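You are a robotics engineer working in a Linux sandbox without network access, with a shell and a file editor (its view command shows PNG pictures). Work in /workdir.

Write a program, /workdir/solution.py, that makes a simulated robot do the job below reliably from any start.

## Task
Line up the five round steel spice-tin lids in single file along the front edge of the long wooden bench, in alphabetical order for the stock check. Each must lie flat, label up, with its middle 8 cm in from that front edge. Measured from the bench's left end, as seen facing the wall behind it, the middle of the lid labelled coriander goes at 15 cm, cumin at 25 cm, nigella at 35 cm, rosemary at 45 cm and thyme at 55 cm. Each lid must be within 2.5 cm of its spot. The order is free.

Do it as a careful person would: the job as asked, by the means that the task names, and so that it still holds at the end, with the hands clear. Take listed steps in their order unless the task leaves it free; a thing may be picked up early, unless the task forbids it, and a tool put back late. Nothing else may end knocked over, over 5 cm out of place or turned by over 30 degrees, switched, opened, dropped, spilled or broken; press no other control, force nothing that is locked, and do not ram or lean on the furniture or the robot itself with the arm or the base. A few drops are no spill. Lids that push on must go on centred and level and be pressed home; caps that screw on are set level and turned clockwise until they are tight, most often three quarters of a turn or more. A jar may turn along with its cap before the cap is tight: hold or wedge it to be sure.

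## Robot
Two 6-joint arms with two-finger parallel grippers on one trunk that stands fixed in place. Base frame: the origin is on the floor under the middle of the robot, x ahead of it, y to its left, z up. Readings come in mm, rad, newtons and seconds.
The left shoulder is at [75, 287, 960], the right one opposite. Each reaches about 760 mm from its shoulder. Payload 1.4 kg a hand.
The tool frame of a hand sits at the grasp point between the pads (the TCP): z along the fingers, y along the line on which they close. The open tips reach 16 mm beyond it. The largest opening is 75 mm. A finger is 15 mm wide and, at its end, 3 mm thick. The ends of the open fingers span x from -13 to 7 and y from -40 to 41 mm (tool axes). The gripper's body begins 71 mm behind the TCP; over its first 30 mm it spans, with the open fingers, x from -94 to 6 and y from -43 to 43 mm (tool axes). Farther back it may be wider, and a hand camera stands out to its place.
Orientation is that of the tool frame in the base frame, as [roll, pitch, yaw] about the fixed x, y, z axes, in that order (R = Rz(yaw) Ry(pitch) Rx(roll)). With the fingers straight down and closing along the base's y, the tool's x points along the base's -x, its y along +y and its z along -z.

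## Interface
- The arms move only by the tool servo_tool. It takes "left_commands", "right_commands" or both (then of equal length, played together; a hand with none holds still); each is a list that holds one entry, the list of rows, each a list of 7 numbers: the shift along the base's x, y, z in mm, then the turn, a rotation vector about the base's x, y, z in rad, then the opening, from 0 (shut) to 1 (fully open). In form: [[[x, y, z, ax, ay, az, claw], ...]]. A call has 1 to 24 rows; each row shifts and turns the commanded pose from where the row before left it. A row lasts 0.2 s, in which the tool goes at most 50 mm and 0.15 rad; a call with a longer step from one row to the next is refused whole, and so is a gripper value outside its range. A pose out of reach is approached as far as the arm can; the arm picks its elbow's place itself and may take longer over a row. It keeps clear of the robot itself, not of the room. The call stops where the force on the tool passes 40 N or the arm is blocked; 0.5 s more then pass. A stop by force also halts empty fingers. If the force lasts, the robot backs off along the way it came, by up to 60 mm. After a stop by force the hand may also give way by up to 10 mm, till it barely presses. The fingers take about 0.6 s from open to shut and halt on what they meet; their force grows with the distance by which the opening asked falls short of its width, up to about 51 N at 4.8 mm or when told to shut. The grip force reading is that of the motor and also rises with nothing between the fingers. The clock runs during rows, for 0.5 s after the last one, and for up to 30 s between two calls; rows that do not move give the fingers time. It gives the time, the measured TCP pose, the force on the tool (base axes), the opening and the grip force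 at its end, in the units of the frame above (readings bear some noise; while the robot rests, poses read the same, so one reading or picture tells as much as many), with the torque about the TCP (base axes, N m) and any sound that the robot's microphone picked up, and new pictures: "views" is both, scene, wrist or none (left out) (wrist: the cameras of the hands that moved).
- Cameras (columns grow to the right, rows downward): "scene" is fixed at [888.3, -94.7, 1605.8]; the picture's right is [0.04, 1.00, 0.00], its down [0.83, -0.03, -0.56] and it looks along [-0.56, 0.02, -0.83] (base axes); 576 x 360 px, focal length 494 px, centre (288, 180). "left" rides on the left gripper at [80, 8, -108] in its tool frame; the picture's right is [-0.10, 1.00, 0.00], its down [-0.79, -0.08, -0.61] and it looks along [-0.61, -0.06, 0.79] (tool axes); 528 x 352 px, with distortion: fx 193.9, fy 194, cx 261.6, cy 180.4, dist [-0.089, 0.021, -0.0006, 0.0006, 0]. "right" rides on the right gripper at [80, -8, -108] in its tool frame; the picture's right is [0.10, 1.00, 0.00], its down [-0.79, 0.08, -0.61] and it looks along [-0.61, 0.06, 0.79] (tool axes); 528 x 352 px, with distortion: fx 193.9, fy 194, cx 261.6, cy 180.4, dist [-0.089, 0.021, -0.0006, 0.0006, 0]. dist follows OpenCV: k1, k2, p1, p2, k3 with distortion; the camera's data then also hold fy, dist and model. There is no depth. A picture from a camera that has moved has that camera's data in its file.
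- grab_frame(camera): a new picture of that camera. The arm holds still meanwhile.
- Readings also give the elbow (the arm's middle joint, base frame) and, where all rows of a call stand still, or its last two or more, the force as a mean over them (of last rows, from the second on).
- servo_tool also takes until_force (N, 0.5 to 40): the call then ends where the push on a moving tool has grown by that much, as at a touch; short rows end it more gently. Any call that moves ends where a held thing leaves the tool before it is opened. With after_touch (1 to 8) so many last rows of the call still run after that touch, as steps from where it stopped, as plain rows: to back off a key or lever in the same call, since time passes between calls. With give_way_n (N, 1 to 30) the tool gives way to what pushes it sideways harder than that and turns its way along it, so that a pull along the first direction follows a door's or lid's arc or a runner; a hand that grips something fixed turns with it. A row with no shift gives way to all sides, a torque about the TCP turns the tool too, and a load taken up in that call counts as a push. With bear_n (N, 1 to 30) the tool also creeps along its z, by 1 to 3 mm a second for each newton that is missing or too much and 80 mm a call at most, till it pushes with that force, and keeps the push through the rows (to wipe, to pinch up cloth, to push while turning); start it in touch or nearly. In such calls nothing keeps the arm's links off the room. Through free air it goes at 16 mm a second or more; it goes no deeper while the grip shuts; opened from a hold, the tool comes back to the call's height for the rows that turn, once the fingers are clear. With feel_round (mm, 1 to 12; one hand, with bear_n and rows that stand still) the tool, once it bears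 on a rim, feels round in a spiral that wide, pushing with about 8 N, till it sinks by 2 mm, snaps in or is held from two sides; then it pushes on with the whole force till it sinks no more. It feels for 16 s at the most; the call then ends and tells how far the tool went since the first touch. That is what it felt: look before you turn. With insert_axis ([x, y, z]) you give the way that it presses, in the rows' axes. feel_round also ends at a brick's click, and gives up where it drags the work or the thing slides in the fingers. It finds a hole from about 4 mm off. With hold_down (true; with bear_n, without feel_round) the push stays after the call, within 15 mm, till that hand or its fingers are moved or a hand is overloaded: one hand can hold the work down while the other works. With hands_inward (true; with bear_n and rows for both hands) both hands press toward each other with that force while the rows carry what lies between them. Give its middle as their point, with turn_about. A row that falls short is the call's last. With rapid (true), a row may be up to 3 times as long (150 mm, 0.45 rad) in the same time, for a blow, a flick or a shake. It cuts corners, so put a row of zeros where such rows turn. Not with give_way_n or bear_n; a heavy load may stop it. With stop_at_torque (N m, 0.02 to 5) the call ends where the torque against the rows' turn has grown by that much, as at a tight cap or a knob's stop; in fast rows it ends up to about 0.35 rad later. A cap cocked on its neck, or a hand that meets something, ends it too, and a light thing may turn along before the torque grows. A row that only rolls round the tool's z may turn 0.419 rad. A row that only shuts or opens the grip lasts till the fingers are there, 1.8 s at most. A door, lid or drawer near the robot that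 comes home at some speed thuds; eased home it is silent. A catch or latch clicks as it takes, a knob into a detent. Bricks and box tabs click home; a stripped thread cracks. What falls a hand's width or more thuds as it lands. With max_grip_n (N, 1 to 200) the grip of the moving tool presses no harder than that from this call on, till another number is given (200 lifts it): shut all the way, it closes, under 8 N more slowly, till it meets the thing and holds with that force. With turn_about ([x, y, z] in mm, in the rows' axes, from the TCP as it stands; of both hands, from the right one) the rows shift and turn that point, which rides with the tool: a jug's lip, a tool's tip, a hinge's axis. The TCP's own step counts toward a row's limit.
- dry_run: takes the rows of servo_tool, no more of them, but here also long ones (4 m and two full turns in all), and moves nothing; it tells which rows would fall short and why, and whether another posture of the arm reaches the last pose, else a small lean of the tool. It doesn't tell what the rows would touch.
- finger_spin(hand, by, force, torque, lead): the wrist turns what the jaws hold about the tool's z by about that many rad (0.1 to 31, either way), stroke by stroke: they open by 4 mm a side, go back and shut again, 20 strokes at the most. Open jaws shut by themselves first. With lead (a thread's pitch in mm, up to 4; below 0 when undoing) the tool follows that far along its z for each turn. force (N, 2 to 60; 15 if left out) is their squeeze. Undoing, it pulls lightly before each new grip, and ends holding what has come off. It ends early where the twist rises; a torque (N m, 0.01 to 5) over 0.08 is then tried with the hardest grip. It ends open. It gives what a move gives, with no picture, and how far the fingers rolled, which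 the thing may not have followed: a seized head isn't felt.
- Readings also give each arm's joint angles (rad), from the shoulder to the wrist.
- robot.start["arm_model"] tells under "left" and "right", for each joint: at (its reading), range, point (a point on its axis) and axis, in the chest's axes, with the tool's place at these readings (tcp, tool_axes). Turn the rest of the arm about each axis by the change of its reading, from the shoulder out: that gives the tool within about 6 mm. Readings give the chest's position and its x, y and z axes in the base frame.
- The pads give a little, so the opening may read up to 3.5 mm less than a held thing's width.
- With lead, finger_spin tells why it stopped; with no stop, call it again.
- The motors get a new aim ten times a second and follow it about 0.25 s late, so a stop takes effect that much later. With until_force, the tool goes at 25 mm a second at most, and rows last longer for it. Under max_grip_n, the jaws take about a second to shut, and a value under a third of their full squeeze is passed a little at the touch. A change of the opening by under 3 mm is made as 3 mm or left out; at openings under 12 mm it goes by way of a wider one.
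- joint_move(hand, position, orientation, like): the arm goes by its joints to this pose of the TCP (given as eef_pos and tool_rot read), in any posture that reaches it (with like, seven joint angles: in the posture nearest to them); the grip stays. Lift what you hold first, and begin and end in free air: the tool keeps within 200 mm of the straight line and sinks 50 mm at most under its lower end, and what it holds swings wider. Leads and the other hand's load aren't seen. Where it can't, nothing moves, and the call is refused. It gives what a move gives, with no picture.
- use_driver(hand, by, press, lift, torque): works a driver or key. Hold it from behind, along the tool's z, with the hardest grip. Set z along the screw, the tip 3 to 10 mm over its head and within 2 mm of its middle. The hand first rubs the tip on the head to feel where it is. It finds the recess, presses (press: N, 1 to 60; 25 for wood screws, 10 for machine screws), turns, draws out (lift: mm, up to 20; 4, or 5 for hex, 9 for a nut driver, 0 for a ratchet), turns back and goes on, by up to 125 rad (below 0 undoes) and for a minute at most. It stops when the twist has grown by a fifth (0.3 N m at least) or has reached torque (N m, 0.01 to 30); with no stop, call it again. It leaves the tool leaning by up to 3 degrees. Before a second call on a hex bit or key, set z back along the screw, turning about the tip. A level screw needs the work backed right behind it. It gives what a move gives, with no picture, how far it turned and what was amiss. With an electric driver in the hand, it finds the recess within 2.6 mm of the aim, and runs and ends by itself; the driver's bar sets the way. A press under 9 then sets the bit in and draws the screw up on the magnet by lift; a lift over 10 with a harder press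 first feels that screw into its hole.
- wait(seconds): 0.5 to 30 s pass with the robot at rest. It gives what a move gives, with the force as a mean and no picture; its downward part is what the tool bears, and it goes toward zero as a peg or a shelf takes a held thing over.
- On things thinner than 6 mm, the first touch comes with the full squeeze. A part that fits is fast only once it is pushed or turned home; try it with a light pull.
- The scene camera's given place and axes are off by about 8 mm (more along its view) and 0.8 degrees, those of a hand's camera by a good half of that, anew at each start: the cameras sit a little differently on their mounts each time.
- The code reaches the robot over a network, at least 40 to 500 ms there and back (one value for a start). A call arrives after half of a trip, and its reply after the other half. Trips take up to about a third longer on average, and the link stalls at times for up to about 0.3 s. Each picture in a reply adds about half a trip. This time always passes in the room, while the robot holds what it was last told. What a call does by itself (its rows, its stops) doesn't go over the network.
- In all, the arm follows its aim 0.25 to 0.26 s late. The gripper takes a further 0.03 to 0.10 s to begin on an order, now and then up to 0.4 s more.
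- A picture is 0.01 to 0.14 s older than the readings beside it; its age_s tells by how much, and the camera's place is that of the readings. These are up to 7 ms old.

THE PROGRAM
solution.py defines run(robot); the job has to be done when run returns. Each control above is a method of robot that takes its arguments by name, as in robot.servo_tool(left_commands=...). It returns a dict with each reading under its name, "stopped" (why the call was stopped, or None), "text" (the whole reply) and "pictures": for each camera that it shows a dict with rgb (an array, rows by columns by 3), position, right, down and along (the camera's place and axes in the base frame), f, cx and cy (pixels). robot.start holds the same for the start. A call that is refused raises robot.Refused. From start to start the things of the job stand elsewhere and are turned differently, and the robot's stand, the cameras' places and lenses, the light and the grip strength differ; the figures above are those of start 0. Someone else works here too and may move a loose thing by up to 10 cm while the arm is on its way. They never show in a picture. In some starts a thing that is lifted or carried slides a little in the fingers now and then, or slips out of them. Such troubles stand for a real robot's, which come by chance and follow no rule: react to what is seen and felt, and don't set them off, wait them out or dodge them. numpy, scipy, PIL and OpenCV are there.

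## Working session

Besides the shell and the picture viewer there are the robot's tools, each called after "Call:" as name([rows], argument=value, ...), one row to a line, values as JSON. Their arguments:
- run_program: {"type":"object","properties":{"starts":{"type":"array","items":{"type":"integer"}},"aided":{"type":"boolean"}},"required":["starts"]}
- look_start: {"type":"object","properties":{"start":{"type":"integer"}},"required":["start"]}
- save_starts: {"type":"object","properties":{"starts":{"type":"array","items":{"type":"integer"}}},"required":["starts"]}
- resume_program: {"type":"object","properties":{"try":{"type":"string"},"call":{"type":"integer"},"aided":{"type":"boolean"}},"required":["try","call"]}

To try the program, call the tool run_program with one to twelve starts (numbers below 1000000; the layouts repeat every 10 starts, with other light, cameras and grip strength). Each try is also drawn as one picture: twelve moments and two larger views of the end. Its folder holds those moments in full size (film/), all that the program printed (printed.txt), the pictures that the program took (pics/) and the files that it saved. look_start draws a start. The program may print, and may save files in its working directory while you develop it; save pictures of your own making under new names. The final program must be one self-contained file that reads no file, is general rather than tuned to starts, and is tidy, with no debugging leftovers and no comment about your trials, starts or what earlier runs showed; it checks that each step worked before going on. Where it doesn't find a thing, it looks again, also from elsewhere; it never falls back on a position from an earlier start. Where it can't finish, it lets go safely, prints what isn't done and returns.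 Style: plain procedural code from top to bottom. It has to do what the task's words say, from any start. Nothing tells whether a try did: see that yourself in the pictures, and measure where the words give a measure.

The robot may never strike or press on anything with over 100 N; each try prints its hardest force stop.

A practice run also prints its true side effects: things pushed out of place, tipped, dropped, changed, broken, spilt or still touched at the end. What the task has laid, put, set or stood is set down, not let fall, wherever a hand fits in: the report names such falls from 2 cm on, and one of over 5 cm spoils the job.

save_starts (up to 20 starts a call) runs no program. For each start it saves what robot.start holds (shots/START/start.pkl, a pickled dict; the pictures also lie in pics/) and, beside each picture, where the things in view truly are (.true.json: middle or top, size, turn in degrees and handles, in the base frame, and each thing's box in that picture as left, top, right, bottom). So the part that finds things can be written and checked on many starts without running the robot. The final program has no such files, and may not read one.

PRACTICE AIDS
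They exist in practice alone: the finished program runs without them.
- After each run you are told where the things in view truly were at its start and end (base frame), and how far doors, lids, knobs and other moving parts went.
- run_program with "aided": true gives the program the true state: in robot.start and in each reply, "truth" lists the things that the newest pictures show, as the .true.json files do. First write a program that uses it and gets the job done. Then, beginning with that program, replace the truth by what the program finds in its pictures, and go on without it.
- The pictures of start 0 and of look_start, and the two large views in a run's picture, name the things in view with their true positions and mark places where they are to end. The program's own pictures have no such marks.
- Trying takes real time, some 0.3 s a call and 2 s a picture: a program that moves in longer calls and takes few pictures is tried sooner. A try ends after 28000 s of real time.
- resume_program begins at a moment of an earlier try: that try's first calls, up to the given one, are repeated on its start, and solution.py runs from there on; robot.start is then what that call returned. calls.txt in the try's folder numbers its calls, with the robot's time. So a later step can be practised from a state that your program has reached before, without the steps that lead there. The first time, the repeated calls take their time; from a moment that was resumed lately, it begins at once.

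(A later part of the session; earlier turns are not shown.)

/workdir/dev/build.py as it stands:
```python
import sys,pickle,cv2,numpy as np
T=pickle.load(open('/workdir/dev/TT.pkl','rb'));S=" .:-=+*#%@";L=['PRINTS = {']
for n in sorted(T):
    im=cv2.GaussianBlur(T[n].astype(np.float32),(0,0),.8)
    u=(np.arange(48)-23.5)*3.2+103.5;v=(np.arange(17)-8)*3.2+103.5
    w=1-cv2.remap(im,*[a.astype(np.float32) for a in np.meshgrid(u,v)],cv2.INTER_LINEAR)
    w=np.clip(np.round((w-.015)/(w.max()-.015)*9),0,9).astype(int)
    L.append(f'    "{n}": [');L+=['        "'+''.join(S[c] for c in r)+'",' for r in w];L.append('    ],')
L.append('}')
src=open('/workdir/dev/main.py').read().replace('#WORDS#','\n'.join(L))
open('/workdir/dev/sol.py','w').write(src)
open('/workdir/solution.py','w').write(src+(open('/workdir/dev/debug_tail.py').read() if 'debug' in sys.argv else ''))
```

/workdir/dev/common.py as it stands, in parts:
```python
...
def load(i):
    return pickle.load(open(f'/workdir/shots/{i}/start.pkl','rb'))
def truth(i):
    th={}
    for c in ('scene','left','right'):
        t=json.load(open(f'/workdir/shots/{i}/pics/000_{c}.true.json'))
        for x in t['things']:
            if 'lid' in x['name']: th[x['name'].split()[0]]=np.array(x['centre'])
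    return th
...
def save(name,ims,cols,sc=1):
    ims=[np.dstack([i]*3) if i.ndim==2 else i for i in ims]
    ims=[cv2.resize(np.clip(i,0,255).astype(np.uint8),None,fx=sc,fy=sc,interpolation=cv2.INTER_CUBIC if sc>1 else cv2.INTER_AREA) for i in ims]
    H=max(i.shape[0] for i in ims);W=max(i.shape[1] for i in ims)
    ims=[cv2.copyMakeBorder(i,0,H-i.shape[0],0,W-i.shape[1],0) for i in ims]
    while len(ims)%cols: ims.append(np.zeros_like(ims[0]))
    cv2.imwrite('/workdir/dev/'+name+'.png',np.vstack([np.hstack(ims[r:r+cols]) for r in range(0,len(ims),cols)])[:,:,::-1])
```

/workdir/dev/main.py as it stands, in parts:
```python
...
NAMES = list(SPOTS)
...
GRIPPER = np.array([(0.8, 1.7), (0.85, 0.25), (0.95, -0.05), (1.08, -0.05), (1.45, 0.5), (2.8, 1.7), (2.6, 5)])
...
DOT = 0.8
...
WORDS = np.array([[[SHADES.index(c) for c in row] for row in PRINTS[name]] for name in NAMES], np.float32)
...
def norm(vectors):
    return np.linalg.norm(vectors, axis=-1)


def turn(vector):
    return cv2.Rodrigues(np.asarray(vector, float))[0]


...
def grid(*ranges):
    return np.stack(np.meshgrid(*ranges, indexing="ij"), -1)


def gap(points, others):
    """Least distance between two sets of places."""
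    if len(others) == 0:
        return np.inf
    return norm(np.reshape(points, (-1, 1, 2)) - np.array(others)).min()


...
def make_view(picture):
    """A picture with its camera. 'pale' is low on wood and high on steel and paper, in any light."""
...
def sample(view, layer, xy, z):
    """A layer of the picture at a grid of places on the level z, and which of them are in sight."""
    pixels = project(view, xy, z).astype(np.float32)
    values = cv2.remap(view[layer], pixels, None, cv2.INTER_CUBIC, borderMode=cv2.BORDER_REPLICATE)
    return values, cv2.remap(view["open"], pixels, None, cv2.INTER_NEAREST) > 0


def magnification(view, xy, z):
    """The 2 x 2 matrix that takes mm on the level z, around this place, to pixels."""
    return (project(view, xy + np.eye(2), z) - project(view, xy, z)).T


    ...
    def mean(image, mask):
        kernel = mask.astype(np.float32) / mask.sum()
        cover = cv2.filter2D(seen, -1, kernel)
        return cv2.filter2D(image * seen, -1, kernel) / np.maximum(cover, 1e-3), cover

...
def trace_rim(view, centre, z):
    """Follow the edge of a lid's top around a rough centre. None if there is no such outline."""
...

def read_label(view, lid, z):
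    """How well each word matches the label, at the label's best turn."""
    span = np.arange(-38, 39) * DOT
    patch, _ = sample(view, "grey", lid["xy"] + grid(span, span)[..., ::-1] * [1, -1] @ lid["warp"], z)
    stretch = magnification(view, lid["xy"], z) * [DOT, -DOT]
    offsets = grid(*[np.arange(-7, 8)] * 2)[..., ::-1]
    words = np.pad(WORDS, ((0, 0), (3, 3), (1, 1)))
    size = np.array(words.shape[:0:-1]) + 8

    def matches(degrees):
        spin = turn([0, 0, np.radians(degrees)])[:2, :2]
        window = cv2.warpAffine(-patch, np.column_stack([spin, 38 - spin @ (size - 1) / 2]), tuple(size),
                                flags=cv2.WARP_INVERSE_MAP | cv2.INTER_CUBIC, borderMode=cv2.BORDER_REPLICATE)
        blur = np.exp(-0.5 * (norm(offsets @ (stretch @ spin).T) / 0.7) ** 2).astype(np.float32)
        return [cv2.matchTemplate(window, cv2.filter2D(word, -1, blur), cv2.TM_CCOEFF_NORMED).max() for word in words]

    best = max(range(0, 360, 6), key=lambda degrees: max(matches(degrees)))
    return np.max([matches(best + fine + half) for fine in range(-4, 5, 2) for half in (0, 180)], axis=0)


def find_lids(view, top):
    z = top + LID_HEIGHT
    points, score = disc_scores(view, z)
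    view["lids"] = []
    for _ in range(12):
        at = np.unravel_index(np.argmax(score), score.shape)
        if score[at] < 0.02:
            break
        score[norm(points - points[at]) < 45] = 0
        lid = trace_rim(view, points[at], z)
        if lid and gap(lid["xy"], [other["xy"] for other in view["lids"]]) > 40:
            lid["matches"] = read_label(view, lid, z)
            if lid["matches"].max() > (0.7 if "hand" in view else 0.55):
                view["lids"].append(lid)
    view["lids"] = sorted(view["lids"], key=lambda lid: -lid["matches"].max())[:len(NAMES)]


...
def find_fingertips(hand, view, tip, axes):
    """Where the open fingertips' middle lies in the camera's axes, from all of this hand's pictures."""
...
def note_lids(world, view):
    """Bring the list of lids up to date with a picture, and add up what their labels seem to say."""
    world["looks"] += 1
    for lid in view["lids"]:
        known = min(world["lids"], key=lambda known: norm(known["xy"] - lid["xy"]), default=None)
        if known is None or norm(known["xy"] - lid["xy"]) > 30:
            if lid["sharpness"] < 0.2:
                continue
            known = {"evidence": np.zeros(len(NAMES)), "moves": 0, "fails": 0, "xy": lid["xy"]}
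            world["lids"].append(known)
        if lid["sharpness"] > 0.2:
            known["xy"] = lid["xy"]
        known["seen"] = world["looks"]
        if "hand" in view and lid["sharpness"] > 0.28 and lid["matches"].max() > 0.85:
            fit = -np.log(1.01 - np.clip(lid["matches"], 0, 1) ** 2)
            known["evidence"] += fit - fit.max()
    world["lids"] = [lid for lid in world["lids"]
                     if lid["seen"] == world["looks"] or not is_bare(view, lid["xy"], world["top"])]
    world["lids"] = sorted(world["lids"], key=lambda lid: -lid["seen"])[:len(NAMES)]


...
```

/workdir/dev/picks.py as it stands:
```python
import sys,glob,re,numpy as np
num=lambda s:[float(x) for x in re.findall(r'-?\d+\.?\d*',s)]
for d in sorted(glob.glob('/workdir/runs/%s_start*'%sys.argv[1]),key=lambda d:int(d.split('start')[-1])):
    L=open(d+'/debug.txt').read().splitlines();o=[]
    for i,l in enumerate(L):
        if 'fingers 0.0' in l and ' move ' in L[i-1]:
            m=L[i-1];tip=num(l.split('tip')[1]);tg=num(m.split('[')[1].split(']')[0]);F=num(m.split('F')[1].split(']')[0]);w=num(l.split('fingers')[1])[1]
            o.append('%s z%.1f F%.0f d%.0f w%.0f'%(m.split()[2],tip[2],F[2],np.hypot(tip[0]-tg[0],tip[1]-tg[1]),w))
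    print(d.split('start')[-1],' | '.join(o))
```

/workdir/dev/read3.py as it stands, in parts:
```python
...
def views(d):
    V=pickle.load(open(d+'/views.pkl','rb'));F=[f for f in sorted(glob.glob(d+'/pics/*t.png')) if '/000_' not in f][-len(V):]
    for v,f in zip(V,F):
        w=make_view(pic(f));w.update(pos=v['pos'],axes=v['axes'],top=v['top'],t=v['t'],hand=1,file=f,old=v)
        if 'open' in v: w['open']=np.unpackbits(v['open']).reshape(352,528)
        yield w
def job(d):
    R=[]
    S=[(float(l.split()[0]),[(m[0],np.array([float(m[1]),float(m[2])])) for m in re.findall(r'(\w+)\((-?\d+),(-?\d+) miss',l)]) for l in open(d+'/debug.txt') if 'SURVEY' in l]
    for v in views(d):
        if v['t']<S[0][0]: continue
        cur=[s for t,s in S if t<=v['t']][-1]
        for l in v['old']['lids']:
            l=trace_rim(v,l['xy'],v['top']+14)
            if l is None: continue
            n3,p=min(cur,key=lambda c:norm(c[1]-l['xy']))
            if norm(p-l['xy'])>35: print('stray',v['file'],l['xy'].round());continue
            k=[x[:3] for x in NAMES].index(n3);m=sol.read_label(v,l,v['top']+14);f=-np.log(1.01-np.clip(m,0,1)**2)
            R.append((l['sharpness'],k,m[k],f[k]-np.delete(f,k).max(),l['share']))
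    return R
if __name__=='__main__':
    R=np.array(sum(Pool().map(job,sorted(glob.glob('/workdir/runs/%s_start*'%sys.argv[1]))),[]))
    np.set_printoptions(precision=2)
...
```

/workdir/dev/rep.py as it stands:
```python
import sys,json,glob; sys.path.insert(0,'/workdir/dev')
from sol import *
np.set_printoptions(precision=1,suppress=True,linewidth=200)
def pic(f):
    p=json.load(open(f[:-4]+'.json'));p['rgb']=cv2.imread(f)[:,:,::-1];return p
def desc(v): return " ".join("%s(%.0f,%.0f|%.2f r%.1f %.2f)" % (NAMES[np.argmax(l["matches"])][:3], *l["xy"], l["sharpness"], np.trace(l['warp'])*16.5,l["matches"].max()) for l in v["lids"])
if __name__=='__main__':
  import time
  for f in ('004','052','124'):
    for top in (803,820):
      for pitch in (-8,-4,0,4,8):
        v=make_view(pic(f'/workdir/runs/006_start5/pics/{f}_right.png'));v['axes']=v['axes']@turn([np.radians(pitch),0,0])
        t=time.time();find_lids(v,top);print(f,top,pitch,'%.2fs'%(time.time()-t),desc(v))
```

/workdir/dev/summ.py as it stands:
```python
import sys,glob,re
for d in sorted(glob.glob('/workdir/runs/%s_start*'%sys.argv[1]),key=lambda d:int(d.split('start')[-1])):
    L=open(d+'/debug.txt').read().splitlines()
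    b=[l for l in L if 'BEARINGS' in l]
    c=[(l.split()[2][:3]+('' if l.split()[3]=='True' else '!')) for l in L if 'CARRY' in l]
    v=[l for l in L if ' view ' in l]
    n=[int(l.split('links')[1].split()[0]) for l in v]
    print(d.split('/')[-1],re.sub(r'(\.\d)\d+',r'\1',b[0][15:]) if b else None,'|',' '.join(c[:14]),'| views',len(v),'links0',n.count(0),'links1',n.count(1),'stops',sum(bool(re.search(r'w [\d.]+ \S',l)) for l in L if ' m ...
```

```bash
cd /workdir; cp dev/main.py /tmp/m.py; python3 - <<'E'
s=open('/workdir/dev/main.py').read()
s=s.replace('''    stretch = magnification(view, lid["xy"], z) * [DOT, -DOT]
''','''    patch = cv2.GaussianBlur(patch, (0, 0), 0.8)
    stretch = magnification(view, lid["xy"], z) * [DOT, -DOT]
''')
s=s.replace('''        return [cv2.matchTemplate(window, cv2.filter2D(word, -1, blur), cv2.TM_CCOEFF_NORMED).max() for word in words]
''','''        scores = [cv2.matchTemplate(window, cv2.filter2D(word, -1, blur), cv2.TM_CCOEFF_NORMED) for word in words]
        return [cv2.resize(score, None, fx=3, fy=3, interpolation=cv2.INTER_CUBIC).max() for score in scores]
''')
open('/workdir/dev/main.py','w').write(s)
E
python3 dev/build.py debug; time python3 dev/read3.py '006' 2>&1 | grep -v -i warn; sed -n '/^PRINTS/,/^}/p' dev/sol.py | sed -n 58,77p
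```

```text
0 0.22 19 ncc [0.73 0.73 0.76] margin [-0.09  0.    0.15] wrong 1 by word [0.15 0.13 0.36 0.12 0.34]
0.22 0.28 41 ncc [0.64 0.8  0.88] margin [-0.16 -0.07  0.3 ] wrong 3 by word [0.27 0.18 0.36 0.22 0.38]
0.28 0.35 40 ncc [0.73 0.78 0.93] margin [-0.27 -0.01  0.46] wrong 2 by word [0.55 0.51 0.57 0.39 0.44]
0.35 0.45 34 ncc [0.9  0.91 0.96] margin [0.16 0.23 0.98] wrong 0 by word [0.76 1.18 1.11 0.53 1.44]
0.45 0.6 123 ncc [0.82 0.85 0.97] margin [0.1  0.14 1.04] wrong 0 by word [0.47 1.11 1.26 0.41 1.61]
0.6 0.9 60 ncc [0.81 0.88 0.97] margin [0.15 0.3  1.23] wrong 0 by word [0.6  1.41 1.56 0.47 2.76]
0.9 3 27 ncc [0.88 0.89 0.98] margin [0.74 0.8  2.02] wrong 0 by word [1.73 2.1  1.77 0.74 2.08]
    ],
    "rosemary": [
        "                                                ",
        "                                                ",
        "                                                ",
        "                                                ",
        "  :---.:-=:  :--  -=-.:-:==:=-  :=+=::--==- .-. ",
        "  +@#*+*++#-=*=::=**%-+%+#@*##:-*+#%-*@%#%#.-+. ",
        "  *@=-*#:-%++%=.:#**#:*%-*%-*#-*+.*#:#%:.+%-=-  ",
        " .*#..**.-%=:*%++@#+:.*#:**:*#=%-.#*:#+  :%#=.  ",
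        " :#* .*#:+#-.:*#*%=  .#*:#+:%*-%=-@+-%=  .%%-   ",
        " -*=  =#+*=:==+=-#*-::*=:#=:#*:*#*#==#:   *+    ",
        " .:.   :-:  :::  .-:. .  .  .. .:... .   .=.    ",
        "                                       :==-     ",
        "                                       :=:      ",
        "                                                ",
        "                                                ",
        "                                                ",
        "                                                ",
    ],
real	0m44.219s
user	1m24.483s
sys	0m2.212s
```

```bash
cd /workdir; cat > dev/read4.py <<'E'
from read3 import *
ims=[]
for d in ('006_start8','006_start3','006_start2'):
  for v in views('/workdir/runs/'+d):
    for l in v['old']['lids']:
        l=trace_rim(v,l['xy'],v['top']+14)
        if l is None or not .42<l['sharpness']<.9: continue
        m=read_label(v,l,v['top']+14)
        if m.max()<.93 and len(ims)<24:
            span=np.arange(-38,39)*DOT
            p=sample(v,'grey',l['xy']+grid(span,span)[...,::-1]*[1,-1]@l['warp'],v['top']+14)[0]
            p=cv2.resize(p,None,fx=2.6,fy=2.6,interpolation=cv2.INTER_CUBIC);cv2.putText(p,'%s %.2f %.2f s%.2f'%(NAMES[np.argmax(m)][:3],m.max(),np.sort(m)[-2],l['sharpness']),(2,14),0,.45,255,1);ims.append(p)
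save('t',ims,6)
E
cd dev; python3 read4.py
```

```text
(no output)
```

View /workdir/dev/t.png

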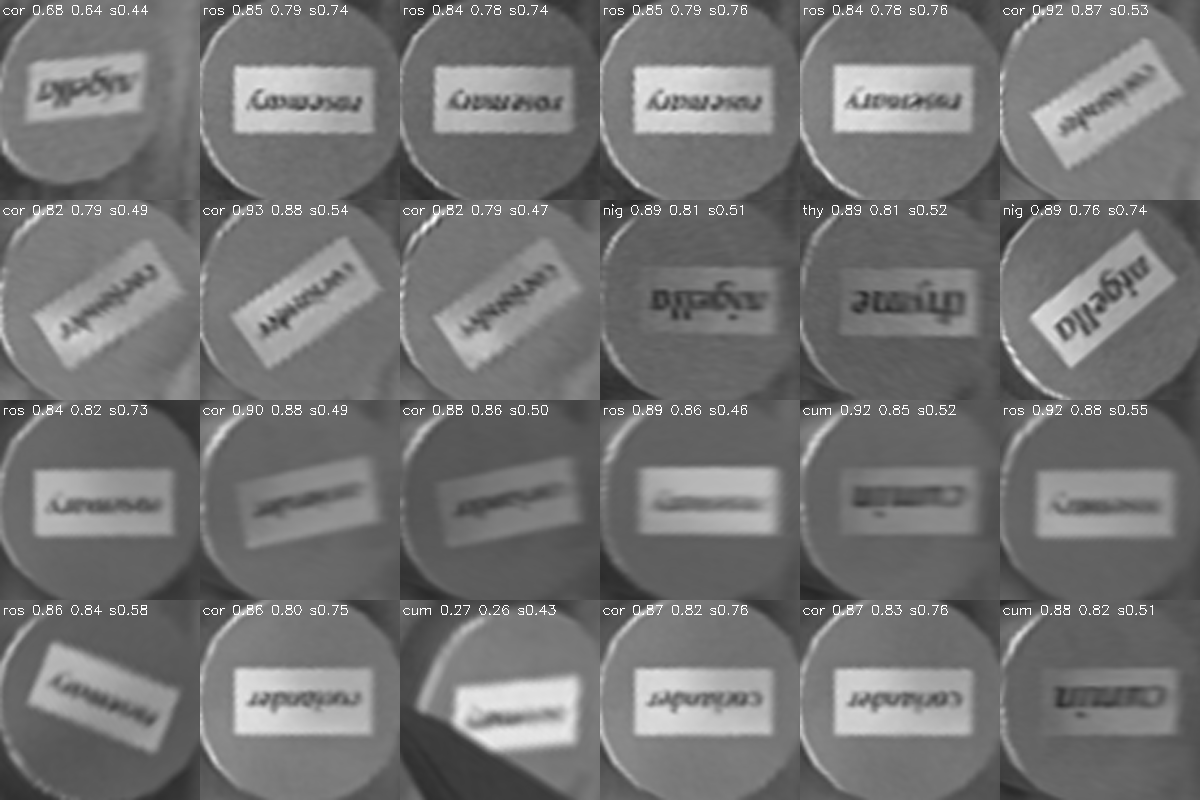

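```bash
cd /workdir; python3 - <<'E'
s=open('/workdir/dev/main.py').read()
i=s.index('def read_label(');j=s.index('def find_lids(')
s=s[:i]+'''def read_label(view, lid, z):
    """How well each word matches the label, at the label's best turn and length."""
    span = np.arange(-38, 39) * DOT
    patch, _ = sample(view, "grey", lid["xy"] + grid(span, span)[..., ::-1] * [1, -1] @ lid["warp"], z)
    ink = -cv2.GaussianBlur(np.log(np.maximum(patch, 0) + 10), (0, 0), 0.8)
    stretch = magnification(view, lid["xy"], z) * [DOT, -DOT]
    offsets = grid(*[np.arange(-7, 8)] * 2)[..., ::-1]
    words = np.pad(WORDS, ((0, 0), (3, 3), (1, 1)))
    size = np.array(words.shape[:0:-1]) + 8

    def evenly_lit(strip, margin):
        return strip - gaussian_filter1d(strip[margin:len(strip) - margin].mean(0), 5)

    def matches(degrees, length=1.0):
        spin = turn([0, 0, np.radians(degrees)])[:2, :2] * [length, 1]
        window = cv2.warpAffine(ink, np.column_stack([spin, 38 - spin @ (size - 1) / 2]), tuple(size),
                                flags=cv2.WARP_INVERSE_MAP | cv2.INTER_CUBIC, borderMode=cv2.BORDER_REPLICATE)
        window = evenly_lit(cv2.copyMakeBorder(window[:, 4:-4], 0, 0, 4, 4, cv2.BORDER_REPLICATE), 4)
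        blur = np.exp(-0.5 * (norm(offsets @ (stretch @ spin).T) / 0.7) ** 2).astype(np.float32)
        scores = [cv2.matchTemplate(window, evenly_lit(cv2.filter2D(word, -1, blur), 0), cv2.TM_CCOEFF_NORMED)
                  for word in words]
        return [cv2.resize(score, None, fx=3, fy=3, interpolation=cv2.INTER_CUBIC).max() for score in scores]

    best = max(range(0, 360, 6), key=lambda degrees: max(matches(degrees)))
    return np.max([matches(best + fine + half, length) for fine in range(-4, 5, 2) for half in (0, 180)
                   for length in (0.96, 0.98, 1.0, 1.02, 1.04)], axis=0)


'''+s[j:]
open('/workdir/dev/main.py','w').write(s)
E
python3 dev/build.py debug; time python3 dev/read3.py '006' 2>&1 | grep -v -i warn
```

```text
0 0.22 19 ncc [0.72 0.74 0.81] margin [-0.15  0.01  0.2 ] wrong 1 by word [0.19 0.61 0.35 0.14 0.21]
0.22 0.28 41 ncc [0.66 0.8  0.88] margin [-0.11 -0.07  0.21] wrong 4 by word [0.14 0.14 0.47 0.18 0.24]
0.28 0.35 40 ncc [0.71 0.83 0.93] margin [-0.32 -0.09  0.39] wrong 3 by word [0.34 0.43 0.48 0.37 0.31]
0.35 0.45 34 ncc [0.93 0.94 0.96] margin [0.37 0.43 0.93] wrong 0 by word [0.58 1.25 0.92 0.69 1.03]
0.45 0.6 123 ncc [0.88 0.93 0.97] margin [0.28 0.43 1.11] wrong 0 by word [0.72 1.47 1.26 0.73 1.32]
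0.6 0.9 60 ncc [0.95 0.95 0.98] margin [0.53 0.71 1.53] wrong 0 by word [1.26 1.34 1.81 1.11 2.08]
0.9 3 27 ncc [0.89 0.9  0.99] margin [0.76 1.01 2.28] wrong 0 by word [2.18 2.49 1.81 1.42 2.28]
real	1m2.041s
user	1m58.666s
sys	0m2.590s
```

```bash
cd /workdir/dev; cat > false1.py <<'E'
from read3 import *
from common import load,truth
orig=sol.read_label;LOG=[]
def rl(v,l,z):
    m=orig(v,l,z);LOG.append((l['xy'],m.max(),l['sharpness'],l['share']));return m
sol.read_label=rl
def sc(s):
    st=load(s);T=np.array([p[:2] for p in truth(s%10).values()]);LOG.clear();v=make_view(st['pictures']['scene']);sol.find_lids(v,820)
    return [(gap(x,T)<40,m,sh,share) for x,m,sh,share in LOG]
def wr(d):
    R=[]
    S=[(float(l.split()[0]),[[float(m[1]),float(m[2])] for m in re.findall(r'(\w+)\((-?\d+),(-?\d+) miss',l)]) for l in open(d+'/debug.txt') if 'SURVEY' in l]
    for v in list(views(d))[4::2]:
        if v['t']<S[0][0]: continue
        find_fingertips({},v,*(lambda o:(o,None))(0)) if 0 else None
        cur=[s for t,s in S if t<=v['t']][-1];LOG.clear()
        c=np.array([260,160.]);cv2.fillPoly(v['open'],[np.round(np.vstack([GRIPPER,GRIPPER[::-1]*[-1,1]])*52+c).astype(np.int32)],0)
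        sol.find_lids(v,v['top']);R+=[(gap(x,cur)<40,m,sh,share) for x,m,sh,share in LOG]
    return R
np.set_printoptions(precision=2)
for name,R in (('scene',sum(Pool().map(sc,range(20)),[])),('wrist',sum(Pool().map(wr,sorted(glob.glob('/workdir/runs/006_start[1-46-9]'))),[]))):
    R=np.array(R);t=R[R[:,0]>0];f=R[R[:,0]==0]
    print(name,len(t),'true ncc',np.sort(t[:,1])[:12],'\n false',len(f),f[np.argsort(-f[:,1])[:8],1:].tolist() and f[np.argsort(-f[:,1])[:8],1:].T)
E
time python3 false1.py
```

```text
scene 100 true ncc [0.76 0.77 0.8  0.81 0.82 0.82 0.83 0.83 0.83 0.83 0.84 0.84] 
 false 7 [[0.55 0.53 0.48 0.45 0.38 0.38 0.21]
 [0.2  0.43 0.31 0.33 0.38 0.25 0.18]
 [0.56 0.56 0.65 0.56 0.62 0.56 0.56]]
wrist 192 true ncc [0.2  0.23 0.28 0.28 0.29 0.3  0.33 0.36 0.48 0.49 0.54 0.56] 
 false 1 [[0.64]
 [0.17]
 [0.65]]
real	1m12.115s
user	2m17.096s
sys	0m3.784s
```

```bash
cd /workdir; python3 - <<'E'
s=open('/workdir/dev/main.py').read()
s=s.replace('lid["matches"].max() > (0.7 if "hand" in view else 0.55)','lid["matches"].max() > 0.68')
s=s.replace('lid["sharpness"] > 0.28 and lid["matches"].max() > 0.85','lid["sharpness"] > 0.34 and lid["matches"].max() > 0.88')
open('/workdir/dev/main.py','w').write(s)
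E
python3 dev/build.py debug; python3 -m pyflakes dev/sol.py 2>/dev/null
```

```text
(no output)
```

Call:
run_program(starts=[5,8,10,11,12,13,14,15,16,17,18,19])

```text
start 5: the program ran to its end; ended at 239 s after 116 calls; force stops 0; side effects: none; picture: runs/008_start5/film.png
truly, at the start (base frame, mm): coriander tin lid middle [530.0, 237.0, 827.0], turned 180.0 degrees; long bench top [480.0, -400.0, 820.0], turned 180.0 degrees; cumin tin lid middle [570.0, 347.0, 827.0], turned 180.0 degrees; nigella tin lid middle [530.0, 67.0, 827.0], turned 180.0 degrees; rosemary tin lid middle [590.0, 152.0, 827.0], turned 180.0 degrees; thyme tin lid middle [540.0, -53.0, 827.0], turned 180.0 degrees
truly, at the end (base frame, mm): coriander tin lid middle [431.0, 281.0, 827.0], turned -175.0 degrees; long bench top [480.0, -400.0, 820.0], turned 180.0 degrees; cumin tin lid middle [433.0, 178.0, 827.0], turned 157.0 degrees; nigella tin lid middle [432.0, 77.0, 827.0], turned 176.0 degrees; rosemary tin lid middle [430.0, -23.0, 827.0], turned 155.0 degrees; thyme tin lid middle [433.0, -119.0, 827.0], turned 179.0 degrees
Done: all five lids lie at their spots.

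start 8: the program ran to its end; ended at 295 s after 125 calls; force stops 0; side effects: none; picture: runs/008_start8/film.png
truly, at the start (base frame, mm): coriander tin lid middle [530.0, -125.0, 827.0], turned 180.0 degrees; long bench top [480.0, -500.0, 820.0], turned 180.0 degrees; cumin tin lid middle [570.0, -15.0, 827.0], turned 180.0 degrees; nigella tin lid middle [530.0, -295.0, 827.0], turned 180.0 degrees; rosemary tin lid middle [590.0, -210.0, 827.0], turned 180.0 degrees; thyme tin lid middle [540.0, -415.0, 827.0], turned 180.0 degrees
truly, at the end (base frame, mm): coriander tin lid middle [435.0, 185.0, 827.0], turned -147.0 degrees; long bench top [480.0, -500.0, 820.0], turned 180.0 degrees; cumin tin lid middle [436.0, 84.0, 827.0], turned -163.0 degrees; nigella tin lid middle [436.0, -18.0, 827.0], turned -143.0 degrees; rosemary tin lid middle [433.0, -117.0, 827.0], turned -166.0 degrees; thyme tin lid middle [431.0, -218.0, 827.0], turned -153.0 degrees
Done: all five lids lie at their spots.

start 10: the program ran to its end; ended at 258 s after 120 calls; force stops 0; side effects: none; picture: runs/008_start10/film.png
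truly, at the start (base frame, mm): coriander tin lid middle [530.0, -57.0, 827.0], turned 180.0 degrees; long bench top [480.0, -450.0, 820.0], turned 180.0 degrees; cumin tin lid middle [570.0, 53.0, 827.0], turned 180.0 degrees; nigella tin lid middle [530.0, -227.0, 827.0], turned 180.0 degrees; rosemary tin lid middle [590.0, -142.0, 827.0], turned 180.0 degrees; thyme tin lid middle [540.0, -347.0, 827.0], turned 180.0 degrees
truly, at the end (base frame, mm): coriander tin lid middle [429.0, 217.0, 827.0], turned -155.0 degrees; long bench top [480.0, -450.0, 820.0], turned 180.0 degrees; cumin tin lid middle [418.0, 123.0, 827.0], turned 177.0 degrees; nigella tin lid middle [427.0, 28.0, 827.0], turned -148.0 degrees; rosemary tin lid middle [424.0, -78.0, 827.0], turned -166.0 degrees; thyme tin lid middle [425.0, -179.0, 827.0], turned -156.0 degrees
Done: all five lids lie at their spots.

start 11: the program ran to its end; ended at 240 s after 103 calls; force stops 0; side effects: none; picture: runs/008_start11/film.png
truly, at the start (base frame, mm): coriander tin lid middle [580.0, 79.0, 827.0], turned 180.0 degrees; long bench top [530.0, -450.0, 820.0], turned 180.0 degrees; cumin tin lid middle [620.0, 189.0, 827.0], turned 180.0 degrees; nigella tin lid middle [580.0, -91.0, 827.0], turned 180.0 degrees; rosemary tin lid middle [640.0, -6.0, 827.0], turned 180.0 degrees; thyme tin lid middle [590.0, -211.0, 827.0], turned 180.0 degrees
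truly, at the end (base frame, mm): coriander tin lid middle [477.0, 227.0, 827.0], turned -167.0 degrees; long bench top [530.0, -450.0, 820.0], turned 180.0 degrees; cumin tin lid middle [480.0, 132.0, 827.0], turned 169.0 degrees; nigella tin lid middle [476.0, 27.0, 827.0], turned -163.0 degrees; rosemary tin lid middle [477.0, -73.0, 827.0], turned -178.0 degrees; thyme tin lid middle [479.0, -171.0, 827.0], turned -172.0 degrees
Done: all five lids lie at their spots.

start 12: the program ran to its end; ended at 252 s after 118 calls; force stops 1, the hardest at 40 N; side effects: none; picture: runs/008_start12/film.png
truly, at the start (base frame, mm): coriander tin lid middle [580.0, 155.0, 827.0], turned 180.0 degrees; long bench top [530.0, -450.0, 820.0], turned -180.0 degrees; cumin tin lid middle [620.0, 265.0, 827.0], turned 180.0 degrees; nigella tin lid middle [580.0, -15.0, 827.0], turned 180.0 degrees; rosemary tin lid middle [640.0, 70.0, 827.0], turned 180.0 degrees; thyme tin lid middle [590.0, -135.0, 827.0], turned 180.0 degrees
truly, at the end (base frame, mm): coriander tin lid middle [479.0, 227.0, 827.0], turned -174.0 degrees; long bench top [530.0, -450.0, 820.0], turned -180.0 degrees; cumin tin lid middle [480.0, 129.0, 827.0], turned 161.0 degrees; nigella tin lid middle [478.0, 29.0, 827.0], turned -170.0 degrees; rosemary tin lid middle [479.0, -72.0, 827.0], turned 157.0 degrees; thyme tin lid middle [479.0, -170.0, 827.0], turned 179.0 degrees
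Done: all five lids lie at their spots.

start 13: the program ran to its end; ended at 242 s after 110 calls; force stops 0; side effects: none; picture: runs/008_start13/film.png
truly, at the start (base frame, mm): coriander tin lid middle [530.0, 193.0, 827.0], turned 180.0 degrees; long bench top [480.0, -400.0, 820.0], turned 180.0 degrees; cumin tin lid middle [570.0, 303.0, 827.0], turned 180.0 degrees; nigella tin lid middle [530.0, 23.0, 827.0], turned 180.0 degrees; rosemary tin lid middle [590.0, 108.0, 827.0], turned 180.0 degrees; thyme tin lid middle [540.0, -97.0, 827.0], turned 180.0 degrees
truly, at the end (base frame, mm): coriander tin lid middle [430.0, 281.0, 827.0], turned -170.0 degrees; long bench top [480.0, -400.0, 820.0], turned 180.0 degrees; cumin tin lid middle [430.0, 180.0, 827.0], turned 162.0 degrees; nigella tin lid middle [429.0, 80.0, 827.0], turned 180.0 degrees; rosemary tin lid middle [431.0, -21.0, 827.0], turned 159.0 degrees; thyme tin lid middle [432.0, -120.0, 827.0], turned -173.0 degrees
Done: all five lids lie at their spots.

start 14: the program ran to its end; ended at 236 s after 111 calls; force stops 0; side effects: none; picture: runs/008_start14/film.png
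truly, at the start (base frame, mm): coriander tin lid middle [530.0, -15.0, 827.0], turned 180.0 degrees; long bench top [480.0, -450.0, 820.0], turned 180.0 degrees; cumin tin lid middle [570.0, 95.0, 827.0], turned 180.0 degrees; nigella tin lid middle [530.0, -185.0, 827.0], turned 180.0 degrees; rosemary tin lid middle [590.0, -100.0, 827.0], turned 180.0 degrees; thyme tin lid middle [540.0, -305.0, 827.0], turned 180.0 degrees
truly, at the end (base frame, mm): coriander tin lid middle [429.0, 235.0, 827.0], turned -156.0 degrees; long bench top [480.0, -450.0, 820.0], turned 180.0 degrees; cumin tin lid middle [429.0, 133.0, 827.0], turned 176.0 degrees; nigella tin lid middle [436.0, 29.0, 827.0], turned -152.0 degrees; rosemary tin lid middle [431.0, -68.0, 827.0], turned -168.0 degrees; thyme tin lid middle [432.0, -173.0, 827.0], turned -160.0 degrees
Done: all five lids lie at their spots.

start 15: the program ran to its end; ended at 246 s after 111 calls; force stops 0; side effects: none; picture: runs/008_start15/film.png
truly, at the start (base frame, mm): coriander tin lid middle [530.0, 237.0, 827.0], turned 180.0 degrees; long bench top [480.0, -400.0, 820.0], turned -180.0 degrees; cumin tin lid middle [570.0, 347.0, 827.0], turned 180.0 degrees; nigella tin lid middle [530.0, 67.0, 827.0], turned 180.0 degrees; rosemary tin lid middle [590.0, 152.0, 827.0], turned 180.0 degrees; thyme tin lid middle [540.0, -53.0, 827.0], turned 180.0 degrees
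truly, at the end (base frame, mm): coriander tin lid middle [429.0, 283.0, 827.0], turned -175.0 degrees; long bench top [480.0, -400.0, 820.0], turned -180.0 degrees; cumin tin lid middle [429.0, 178.0, 827.0], turned 156.0 degrees; nigella tin lid middle [428.0, 77.0, 827.0], turned 175.0 degrees; rosemary tin lid middle [428.0, -24.0, 827.0], turned 154.0 degrees; thyme tin lid middle [430.0, -125.0, 827.0], turned 178.0 degrees
Done: all five lids lie at their spots.

start 16: the program ran to its end; ended at 278 s after 113 calls; force stops 0; side effects: none; picture: runs/008_start16/film.png
truly, at the start (base frame, mm): coriander tin lid middle [580.0, 55.0, 827.0], turned 180.0 degrees; long bench top [530.0, -450.0, 820.0], turned 180.0 degrees; cumin tin lid middle [620.0, 165.0, 827.0], turned 180.0 degrees; nigella tin lid middle [580.0, -115.0, 827.0], turned 180.0 degrees; rosemary tin lid middle [640.0, -30.0, 827.0], turned 180.0 degrees; thyme tin lid middle [590.0, -235.0, 827.0], turned 180.0 degrees
truly, at the end (base frame, mm): coriander tin lid middle [481.0, 231.0, 827.0], turned -165.0 degrees; long bench top [530.0, -450.0, 820.0], turned 180.0 degrees; cumin tin lid middle [480.0, 132.0, 827.0], turned 172.0 degrees; nigella tin lid middle [482.0, 32.0, 827.0], turned -161.0 degrees; rosemary tin lid middle [481.0, -70.0, 827.0], turned -176.0 degrees; thyme tin lid middle [481.0, -169.0, 827.0], turned -170.0 degrees
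Done: all five lids lie at their spots.

start 17: the program ran to its end; ended at 234 s after 109 calls; force stops 0; side effects: none; picture: runs/008_start17/film.png
truly, at the start (base frame, mm): coriander tin lid middle [530.0, 270.0, 827.0], turned 180.0 degrees; long bench top [480.0, -400.0, 820.0], turned 180.0 degrees; cumin tin lid middle [570.0, 380.0, 827.0], turned 180.0 degrees; nigella tin lid middle [530.0, 100.0, 827.0], turned 180.0 degrees; rosemary tin lid middle [590.0, 185.0, 827.0], turned 180.0 degrees; thyme tin lid middle [540.0, -20.0, 827.0], turned 180.0 degrees
truly, at the end (base frame, mm): coriander tin lid middle [425.0, 279.0, 827.0], turned -180.0 degrees; long bench top [480.0, -400.0, 820.0], turned 180.0 degrees; cumin tin lid middle [421.0, 181.0, 827.0], turned 149.0 degrees; nigella tin lid middle [426.0, 81.0, 827.0], turned 172.0 degrees; rosemary tin lid middle [423.0, -18.0, 827.0], turned 151.0 degrees; thyme tin lid middle [422.0, -118.0, 827.0], turned 176.0 degrees
Done: all five lids lie at their spots.

start 18: the program ran to its end; ended at 236 s after 111 calls; force stops 0; side effects: none; picture: runs/008_start18/film.png
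truly, at the start (base frame, mm): coriander tin lid middle [530.0, -125.0, 827.0], turned 180.0 degrees; long bench top [480.0, -500.0, 820.0], turned 180.0 degrees; cumin tin lid middle [570.0, -15.0, 827.0], turned 180.0 degrees; nigella tin lid middle [530.0, -295.0, 827.0], turned 180.0 degrees; rosemary tin lid middle [590.0, -210.0, 827.0], turned 180.0 degrees; thyme tin lid middle [540.0, -415.0, 827.0], turned 180.0 degrees
truly, at the end (base frame, mm): coriander tin lid middle [434.0, 189.0, 827.0], turned -146.0 degrees; long bench top [480.0, -500.0, 820.0], turned 180.0 degrees; cumin tin lid middle [434.0, 89.0, 827.0], turned -163.0 degrees; nigella tin lid middle [435.0, -17.0, 827.0], turned -143.0 degrees; rosemary tin lid middle [434.0, -115.0, 827.0], turned -163.0 degrees; thyme tin lid middle [432.0, -216.0, 827.0], turned -154.0 degrees
Done: all five lids lie at their spots.

start 19: the program ran to its end; ended at 251 s after 110 calls; force stops 0; side effects: none; picture: runs/008_start19/film.png
truly, at the start (base frame, mm): coriander tin lid middle [530.0, -7.0, 827.0], turned 180.0 degrees; long bench top [480.0, -400.0, 820.0], turned 180.0 degrees; cumin tin lid middle [570.0, 103.0, 827.0], turned 180.0 degrees; nigella tin lid middle [530.0, -177.0, 827.0], turned 180.0 degrees; rosemary tin lid middle [590.0, -92.0, 827.0], turned 180.0 degrees; thyme tin lid middle [540.0, -297.0, 827.0], turned 180.0 degrees
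truly, at the end (base frame, mm): coriander tin lid middle [432.0, 284.0, 827.0], turned -150.0 degrees; long bench top [480.0, -400.0, 820.0], turned 180.0 degrees; cumin tin lid middle [430.0, 182.0, 827.0], turned -177.0 degrees; nigella tin lid middle [432.0, 84.0, 827.0], turned -150.0 degrees; rosemary tin lid middle [430.0, -18.0, 827.0], turned -164.0 degrees; thyme tin lid middle [431.0, -118.0, 827.0], turned -155.0 degrees
Done: all five lids lie at their spots.
```

```bash
cd /workdir; python3 dev/summ.py 008; python3 dev/picks.py 008; grep -n -B14 -A14 -E "w [0-9.]+ \S" runs/008_start12/debug.txt | cut -c1-200
```

```text
008_start5 True top 809.1 corner [354.  440.8] angle 0.0 | cor nig thy cum ros | views 18 links0 0 links1 5 stops 0
008_start8 True top 813.3 corner [349.4 333.1] angle -0.2 | cor nig thy ros cum | views 22 links0 0 links1 0 stops 0
008_start10 True top 813.6 corner [331.9 370.6] angle 0.7 | nig thy cum cor cor ros | views 22 links0 0 links1 4 stops 0
008_start11 True top 816.0 corner [388.3 379.8] angle 0.9 | thy nig cor cum ros | views 17 links0 0 links1 4 stops 0
008_start12 True top 815.3 corner [391.5 374.4] angle 0.7 | cor thy nig cum ros | views 19 links0 0 links1 6 stops 0
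008_start13 True top 816.3 corner [349.7 438.9] angle 0.3 | cor thy nig cum ros | views 18 links0 0 links1 2 stops 0
008_start14 True top 818.2 corner [347.1 384. ] angle 0.0 | nig thy cum ros cor | views 18 links0 0 links1 1 stops 0
008_start15 True top 814.2 corner [338.6 426.6] angle 0.5 | cor nig thy cum ros | views 19 links0 0 links1 6 stops 0
008_start16 True top 814.8 corner [403.3 380.8] angle -0.5 | thy nig cor cum ros | views 18 links0 0 links1 4 stops 0
008_start17 True top 823.1 corner [350.1 431.5] angle -0.8 | cor nig thy cum ros | views 18 links0 0 links1 2 stops 0
008_start18 True top 817.0 corner [350.6 332.7] angle -0.2 | cor nig thy ros cum | views 20 links0 0 links1 2 stops 0
008_start19 True top 817.6 corner [354.1 434.9] angle 0.0 | cum nig thy cor ros | views 20 links0 0 links1 2 stops 0
5 l z4.2 F-0 d3 w68 | l z4.8 F1 d3 w67 | r z4.0 F0 d3 w67 | l z4.7 F0 d2 w68 | l z4.3 F-1 d0 w66
8 r z6.5 F0 d2 w66 | r z6.0 F2 d2 w68 | r z5.1 F1 d1 w66 | r z5.3 F1 d1 w66 | r z2.8 F1 d1 w68
10 r z4.3 F1 d3 w67 | r z5.4 F0 d2 w68 | l z5.0 F-1 d1 w66 | l z4.6 F-0 d1 w68 | l z5.3 F0 d2 w68 | r z5.0 F-1 d2 w66
11 r z3.3 F0 d1 w67 | r z5.0 F-0 d5 w66 | l z5.6 F-0 d4 w66 | l z6.4 F1 d3 w66 | r z3.5 F0 d2 w67
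12 l z5.1 F-1 d1 w66 | r z4.5 F1 d1 w66 | r z5.4 F-0 d1 w67 | l z6.3 F2 d3 w68 | l z3.7 F0 d1 w66
13 l z5.1 F1 d2 w66 | r z5.1 F1 d2 w66 | l z4.9 F-0 d0 w68 | l z5.0 F0 d3 w68 | l z5.1 F0 d2 w66
14 r z5.4 F1 d2 w66 | r z5.5 F1 d2 w68 | l z5.6 F0 d1 w66 | r z5.3 F-0 d2 w66 | l z6.0 F0 d3 w68
15 l z5.0 F1 d4 w67 | l z4.7 F0 d2 w67 | r z5.8 F0 d2 w68 | l z3.7 F1 d2 w68 | l z4.2 F1 d2 w66
16 r z4.9 F1 d3 w68 | r z5.0 F-0 d2 w66 | l z4.7 F-1 d1 w67 | l z4.6 F0 d1 w66 | r z3.0 F0 d0 w67
17 l z3.9 F0 d3 w68 | l z5.9 F1 d1 w66 | r z3.9 F0 d1 w68 | l z5.6 F1 d2 w67 | l z4.9 F0 d2 w66
18 r z6.5 F0 d4 w66 | r z6.9 F1 d2 w68 | r z5.0 F1 d4 w66 | r z4.3 F0 d2 w67 | r z4.9 F-1 d3 w68
19 l z6.0 F1 d4 w66 | r z4.4 F0 d2 w66 | r z3.9 F2 d3 w68 | l z3.7 F-1 d0 w68 | r z3.3 F0 d1 w66
23- 63.1    move l 1 [552.1 160.9  25. ] err [ 2.8 -3.3 -2.3] F [2.5, 0.9, 0.0] w 74.9 
24- 64.2    move l 1 [552.1 160.9  25. ] err [ 1.3 -1.6 -2.9] F [-2.2, 0.9, -0.9] w 74.9 
25- 65.2    move l 1 [552.1 160.9  25. ] err [ 1.4 -0.2 -2.7] F [-2.3, 0.5, -0.8] w 74.9 
26- 65.2   view l links 3 shift [-6.5 -1.3 -4.7] twist [-0.6  2.2 -3.4] tipcam [ -5.  -13.7 139. ] cor(577,153|0.47 0.98 0.94) cum(616,264|0.38 0.95 0.87) nig(578,-15|0.21 0.73 0.65)
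27- 68.3    move l 1 [575.6 153.8   4.5] err [0.9 1.  5.3] F [-5.8, 1.1, -0.1] w 74.9 
28- 69.4    move l 1 [575.6 153.8   4.5] err [0.  0.7 0.6] F [-5.2, 0.1, -1.1] w 74.9 
29- 71.2    fingers 0.0 65.7 21.7 tip [575.7 154.3   5.1] 
30- 72.5    move l 1 [575.7 154.3  19. ] err [ -2.2   0.2 -12.6] F [1.8, -0.9, -2.2] w 65.7 
31- 73.8    move l 1 [575.7 154.3  19. ] err [-1.8 -0.  -1.5] F [1.7, -0.1, -1.1] w 65.7 
32- 76.2    move l 2 [471.5 225.8  19. ] err [ 0.5 -1.6  5.3] F [5.9, -1.4, -0.8] w 65.7 
33- 77.9    move l 1 [471.5 225.8   2.1] err [2.5 0.4 7.7] F [-0.9, -1.0, 0.4] w 65.7 
34- 79.1    move l 1 [471.5 225.8   2.1] err [2.2 0.1 5.7] F [-2.0, 0.5, 3.3] w 65.7 
35- 80.4    move l 1 [471.5 225.8   2.1] err [2.5 0.4 3.8] F [-1.3, 0.5, 4.3] w 65.7 
36- 81.4    move l 1 [471.5 225.8   2.1] err [ 2.7 -0.2  2.8] F [-3.5, 0.9, 5.2] w 65.7 
37: 82.3    fingers 1.0 74.9 0.2 tip [474.2 225.    3. ] stopped in row 2 (left hand): the force on the tool passed its limit at 40 N (the readings are from after the stop); the commanded pose is now 
38- 82.3 CARRY coriander True
39- 86.4    move l 6 [234.  479.3 150. ] err [ 1.4 -2.6 -1.9] F [-2.0, -1.4, -1.2] w 74.9 
40- 86.4   scene nig(579,-17|0.32 0.90 0.87) cor(590,-136|0.27 0.88 0.88) cum(616,265|0.50 0.87 0.76) cor(474,225|0.37 0.86 0.83) ros(638,69|0.38 0.82 0.81)
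41- 86.4 SURVEY nig(579,-17 miss 111 lead 6.6) cor(474,225 miss 0 lead 4.1) cum(616,265 miss 198 lead 3.4) ros(638,69 miss 215 lead 4.1) thy(590,-136 miss 118 lead 3.4)
42- 86.4 PLAN ('thyme', 'right', 6, array([32. , 17.2, 16.7]), array([ 534.8, -155.2,  479. , -174.5]), 19.0)
43- 93.2    move r 4 [ 550.4 -148.2   62. ] err [-4.1  0.4  4.4] F [-5.6, -2.7, -0.5] w 74.9 
44- 93.2   view r links 3 shift [-0.8 -7.1 -6.2] twist [ 0.3  2.  -3.1] tipcam [ -1.8 -18.6 140. ] thy(590,-136|0.56 0.98 0.87) nig(579,-16|0.39 0.96 0.86) ros(637,68|0.21 0.82 0.76)
45- 96.1    move r 1 [ 565.6 -143.8   25. ] err [-1.2 -1.1 -1.6] F [-4.3, -1.6, 1.0] w 74.9 
46- 97.2    move r 1 [ 565.6 -143.8   25. ] err [ 1.9  0.1 -0.3] F [-2.1, -1.2, 0.1] w 74.9 
47- 97.2   view r links 2 shift [-0.6 -6.7 -6.8] twist [ 0.3  2.2 -3.1] tipcam [ -1.9 -18.6 140. ] thy(590,-136|0.52 0.97 0.86) nig(579,-16|0.32 0.93 0.83)
48-100.2    move r 1 [ 588.5 -136.6    4.5] err [2.  0.9 1.8] F [-5.6, -2.5, -0.6] w 74.9 
49-101.3    move r 1 [ 588.5 -136.6    4.5] err [ 1.7 -0.5  1.4] F [-3.9, -0.7, 0.6] w 74.9 
50-103.0    fingers 0.0 65.7 22.1 tip [ 589.3 -137.     4.5] 
51-104.2    move r 1 [ 589.3 -137.    19. ] err [-2.8 -0.4 -8.5] F [-2.9, -1.5, -1.8] w 65.7 
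```

```bash
cd /workdir; for s in 10 17; do grep -E "first|left_end|BEAR" runs/008_start$s/debug.txt | cut -c1-200; grep SURVEY runs/008_start$s/debug.txt | sed -n '1p;$p' | cut -c1-220; done; grep " view " runs/008_start10/debug.txt | head -6 | cut -c1-250
```

```text
first 814.1321293927573 ros(562,-142|0.46 0.90 0.86) cor(500,-56|0.43 0.87 0.84) cum(540,54|0.49 0.85 0.74) nig(501,-227|0.39 0.83 0.79) thy(512,-346|0.36 0.81 0.74)
  left_end 385.6609671364366
  left_end None
  left_end 370.6609671364366
 50.0 BEARINGS True top 813.6209197828128 corner [331.9 370.6] angle 0.7378578792615693
 55.8 SURVEY cor(523,-56 miss 298 lead 1.8) nig(524,-226 miss 270 lead 5.4) cum(563,55 miss 162 lead 3.4) ros(585,-141 miss 178 lead 1.8) thy(536,-345 miss 203 lead 3.4)
258.0 SURVEY cum(406,126 miss 10 lead 15.7) nig(417,30 miss 8 lead 19.6) ros(416,-77 miss 2 lead 9.5) thy(417,-178 miss 2 lead 19.9) cor(417,221 miss 3 lead 9.5)
first 834.3490015660345 ros(593,182|0.48 0.87 0.83) cor(533,268|0.41 0.86 0.84) cum(574,378|0.41 0.80 0.74) thy(540,-23|0.45 0.78 0.70) nig(531,98|0.44 0.76 0.73)
  left_end 431.51223592090275
  left_end 431.51223592090275
 38.7 BEARINGS True top 823.119956263052 corner [350.1 431.5] angle -0.8238855906476695
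 52.6 SURVEY ros(593,185 miss 265 lead 2.3) cor(533,271 miss 105 lead 2.3) nig(531,100 miss 108 lead 5.5) cum(575,380 miss 249 lead 2.3) thy(539,-20 miss 154 lead 3.6)
234.2 SURVEY cum(421,183 miss 6 lead 15.1) thy(417,-119 miss 5 lead 15.5) ros(420,-18 miss 4 lead 8.4) nig(424,82 miss 2 lead 21.9) cor(427,281 miss 2 lead 8.4)
 10.5   view r links 4 shift [-25.4   0.1   2.8] twist [ 1.2 -2.1 -4.5] tipcam [  3.9 -20.1 141. ] nig(501,-226|0.45 0.97 0.92) thy(512,-345|0.44 0.95 0.90) cor(501,-57|0.33 0.92 0.90) cum(538,52|0.23 0.83 0.78)
 19.5   view r links 5 shift [-28.3   0.4   0.8] twist [ 1.3 -2.2 -4.6] tipcam [  3.9 -20.  140.7] nig(502,-227|0.73 0.97 0.86) ros(560,-142|0.43 0.96 0.93) cor(501,-56|0.46 0.95 0.91) thy(512,-346|0.68 0.95 0.85) cum(539,53|0.29 0.90 0.89)
 30.1   view l links 3 shift [-31.2  -3.9   1.7] twist [ 1.5  1.2 -2.9] tipcam [ -7.3 -17.8 139.3] nig(501,-227|0.33 0.94 0.90) cor(500,-57|0.44 0.92 0.91) thy(512,-345|0.26 0.91 0.88)
 38.7   view l links 4 shift [-33.7  -2.7  -1.7] twist [ 1.6  0.6 -2.4] tipcam [ -7.3 -17.9 139.6] cum(540,54|0.54 0.98 0.90) cor(501,-57|0.68 0.95 0.92) nig(502,-227|0.40 0.95 0.87) ros(560,-141|0.37 0.95 0.94)
 50.0   view l links 2 shift [-6.8 -2.  -3.2] twist [ 2.6  1.2 -3. ] tipcam [ -7.3 -17.9 139.8] cor(523,-56|0.38 0.93 0.90) ros(583,-139|0.26 0.86 0.82) cum(567,381|0.34 0.70 0.64)
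 61.6   view r links 3 shift [-5.9  0.1  3.6] twist [ 1.4 -2.3 -4.4] tipcam [  3.9 -20.  140.7] nig(525,-225|0.61 0.98 0.86) thy(536,-345|0.56 0.97 0.86) cor(523,-56|0.36 0.92 0.88)
```

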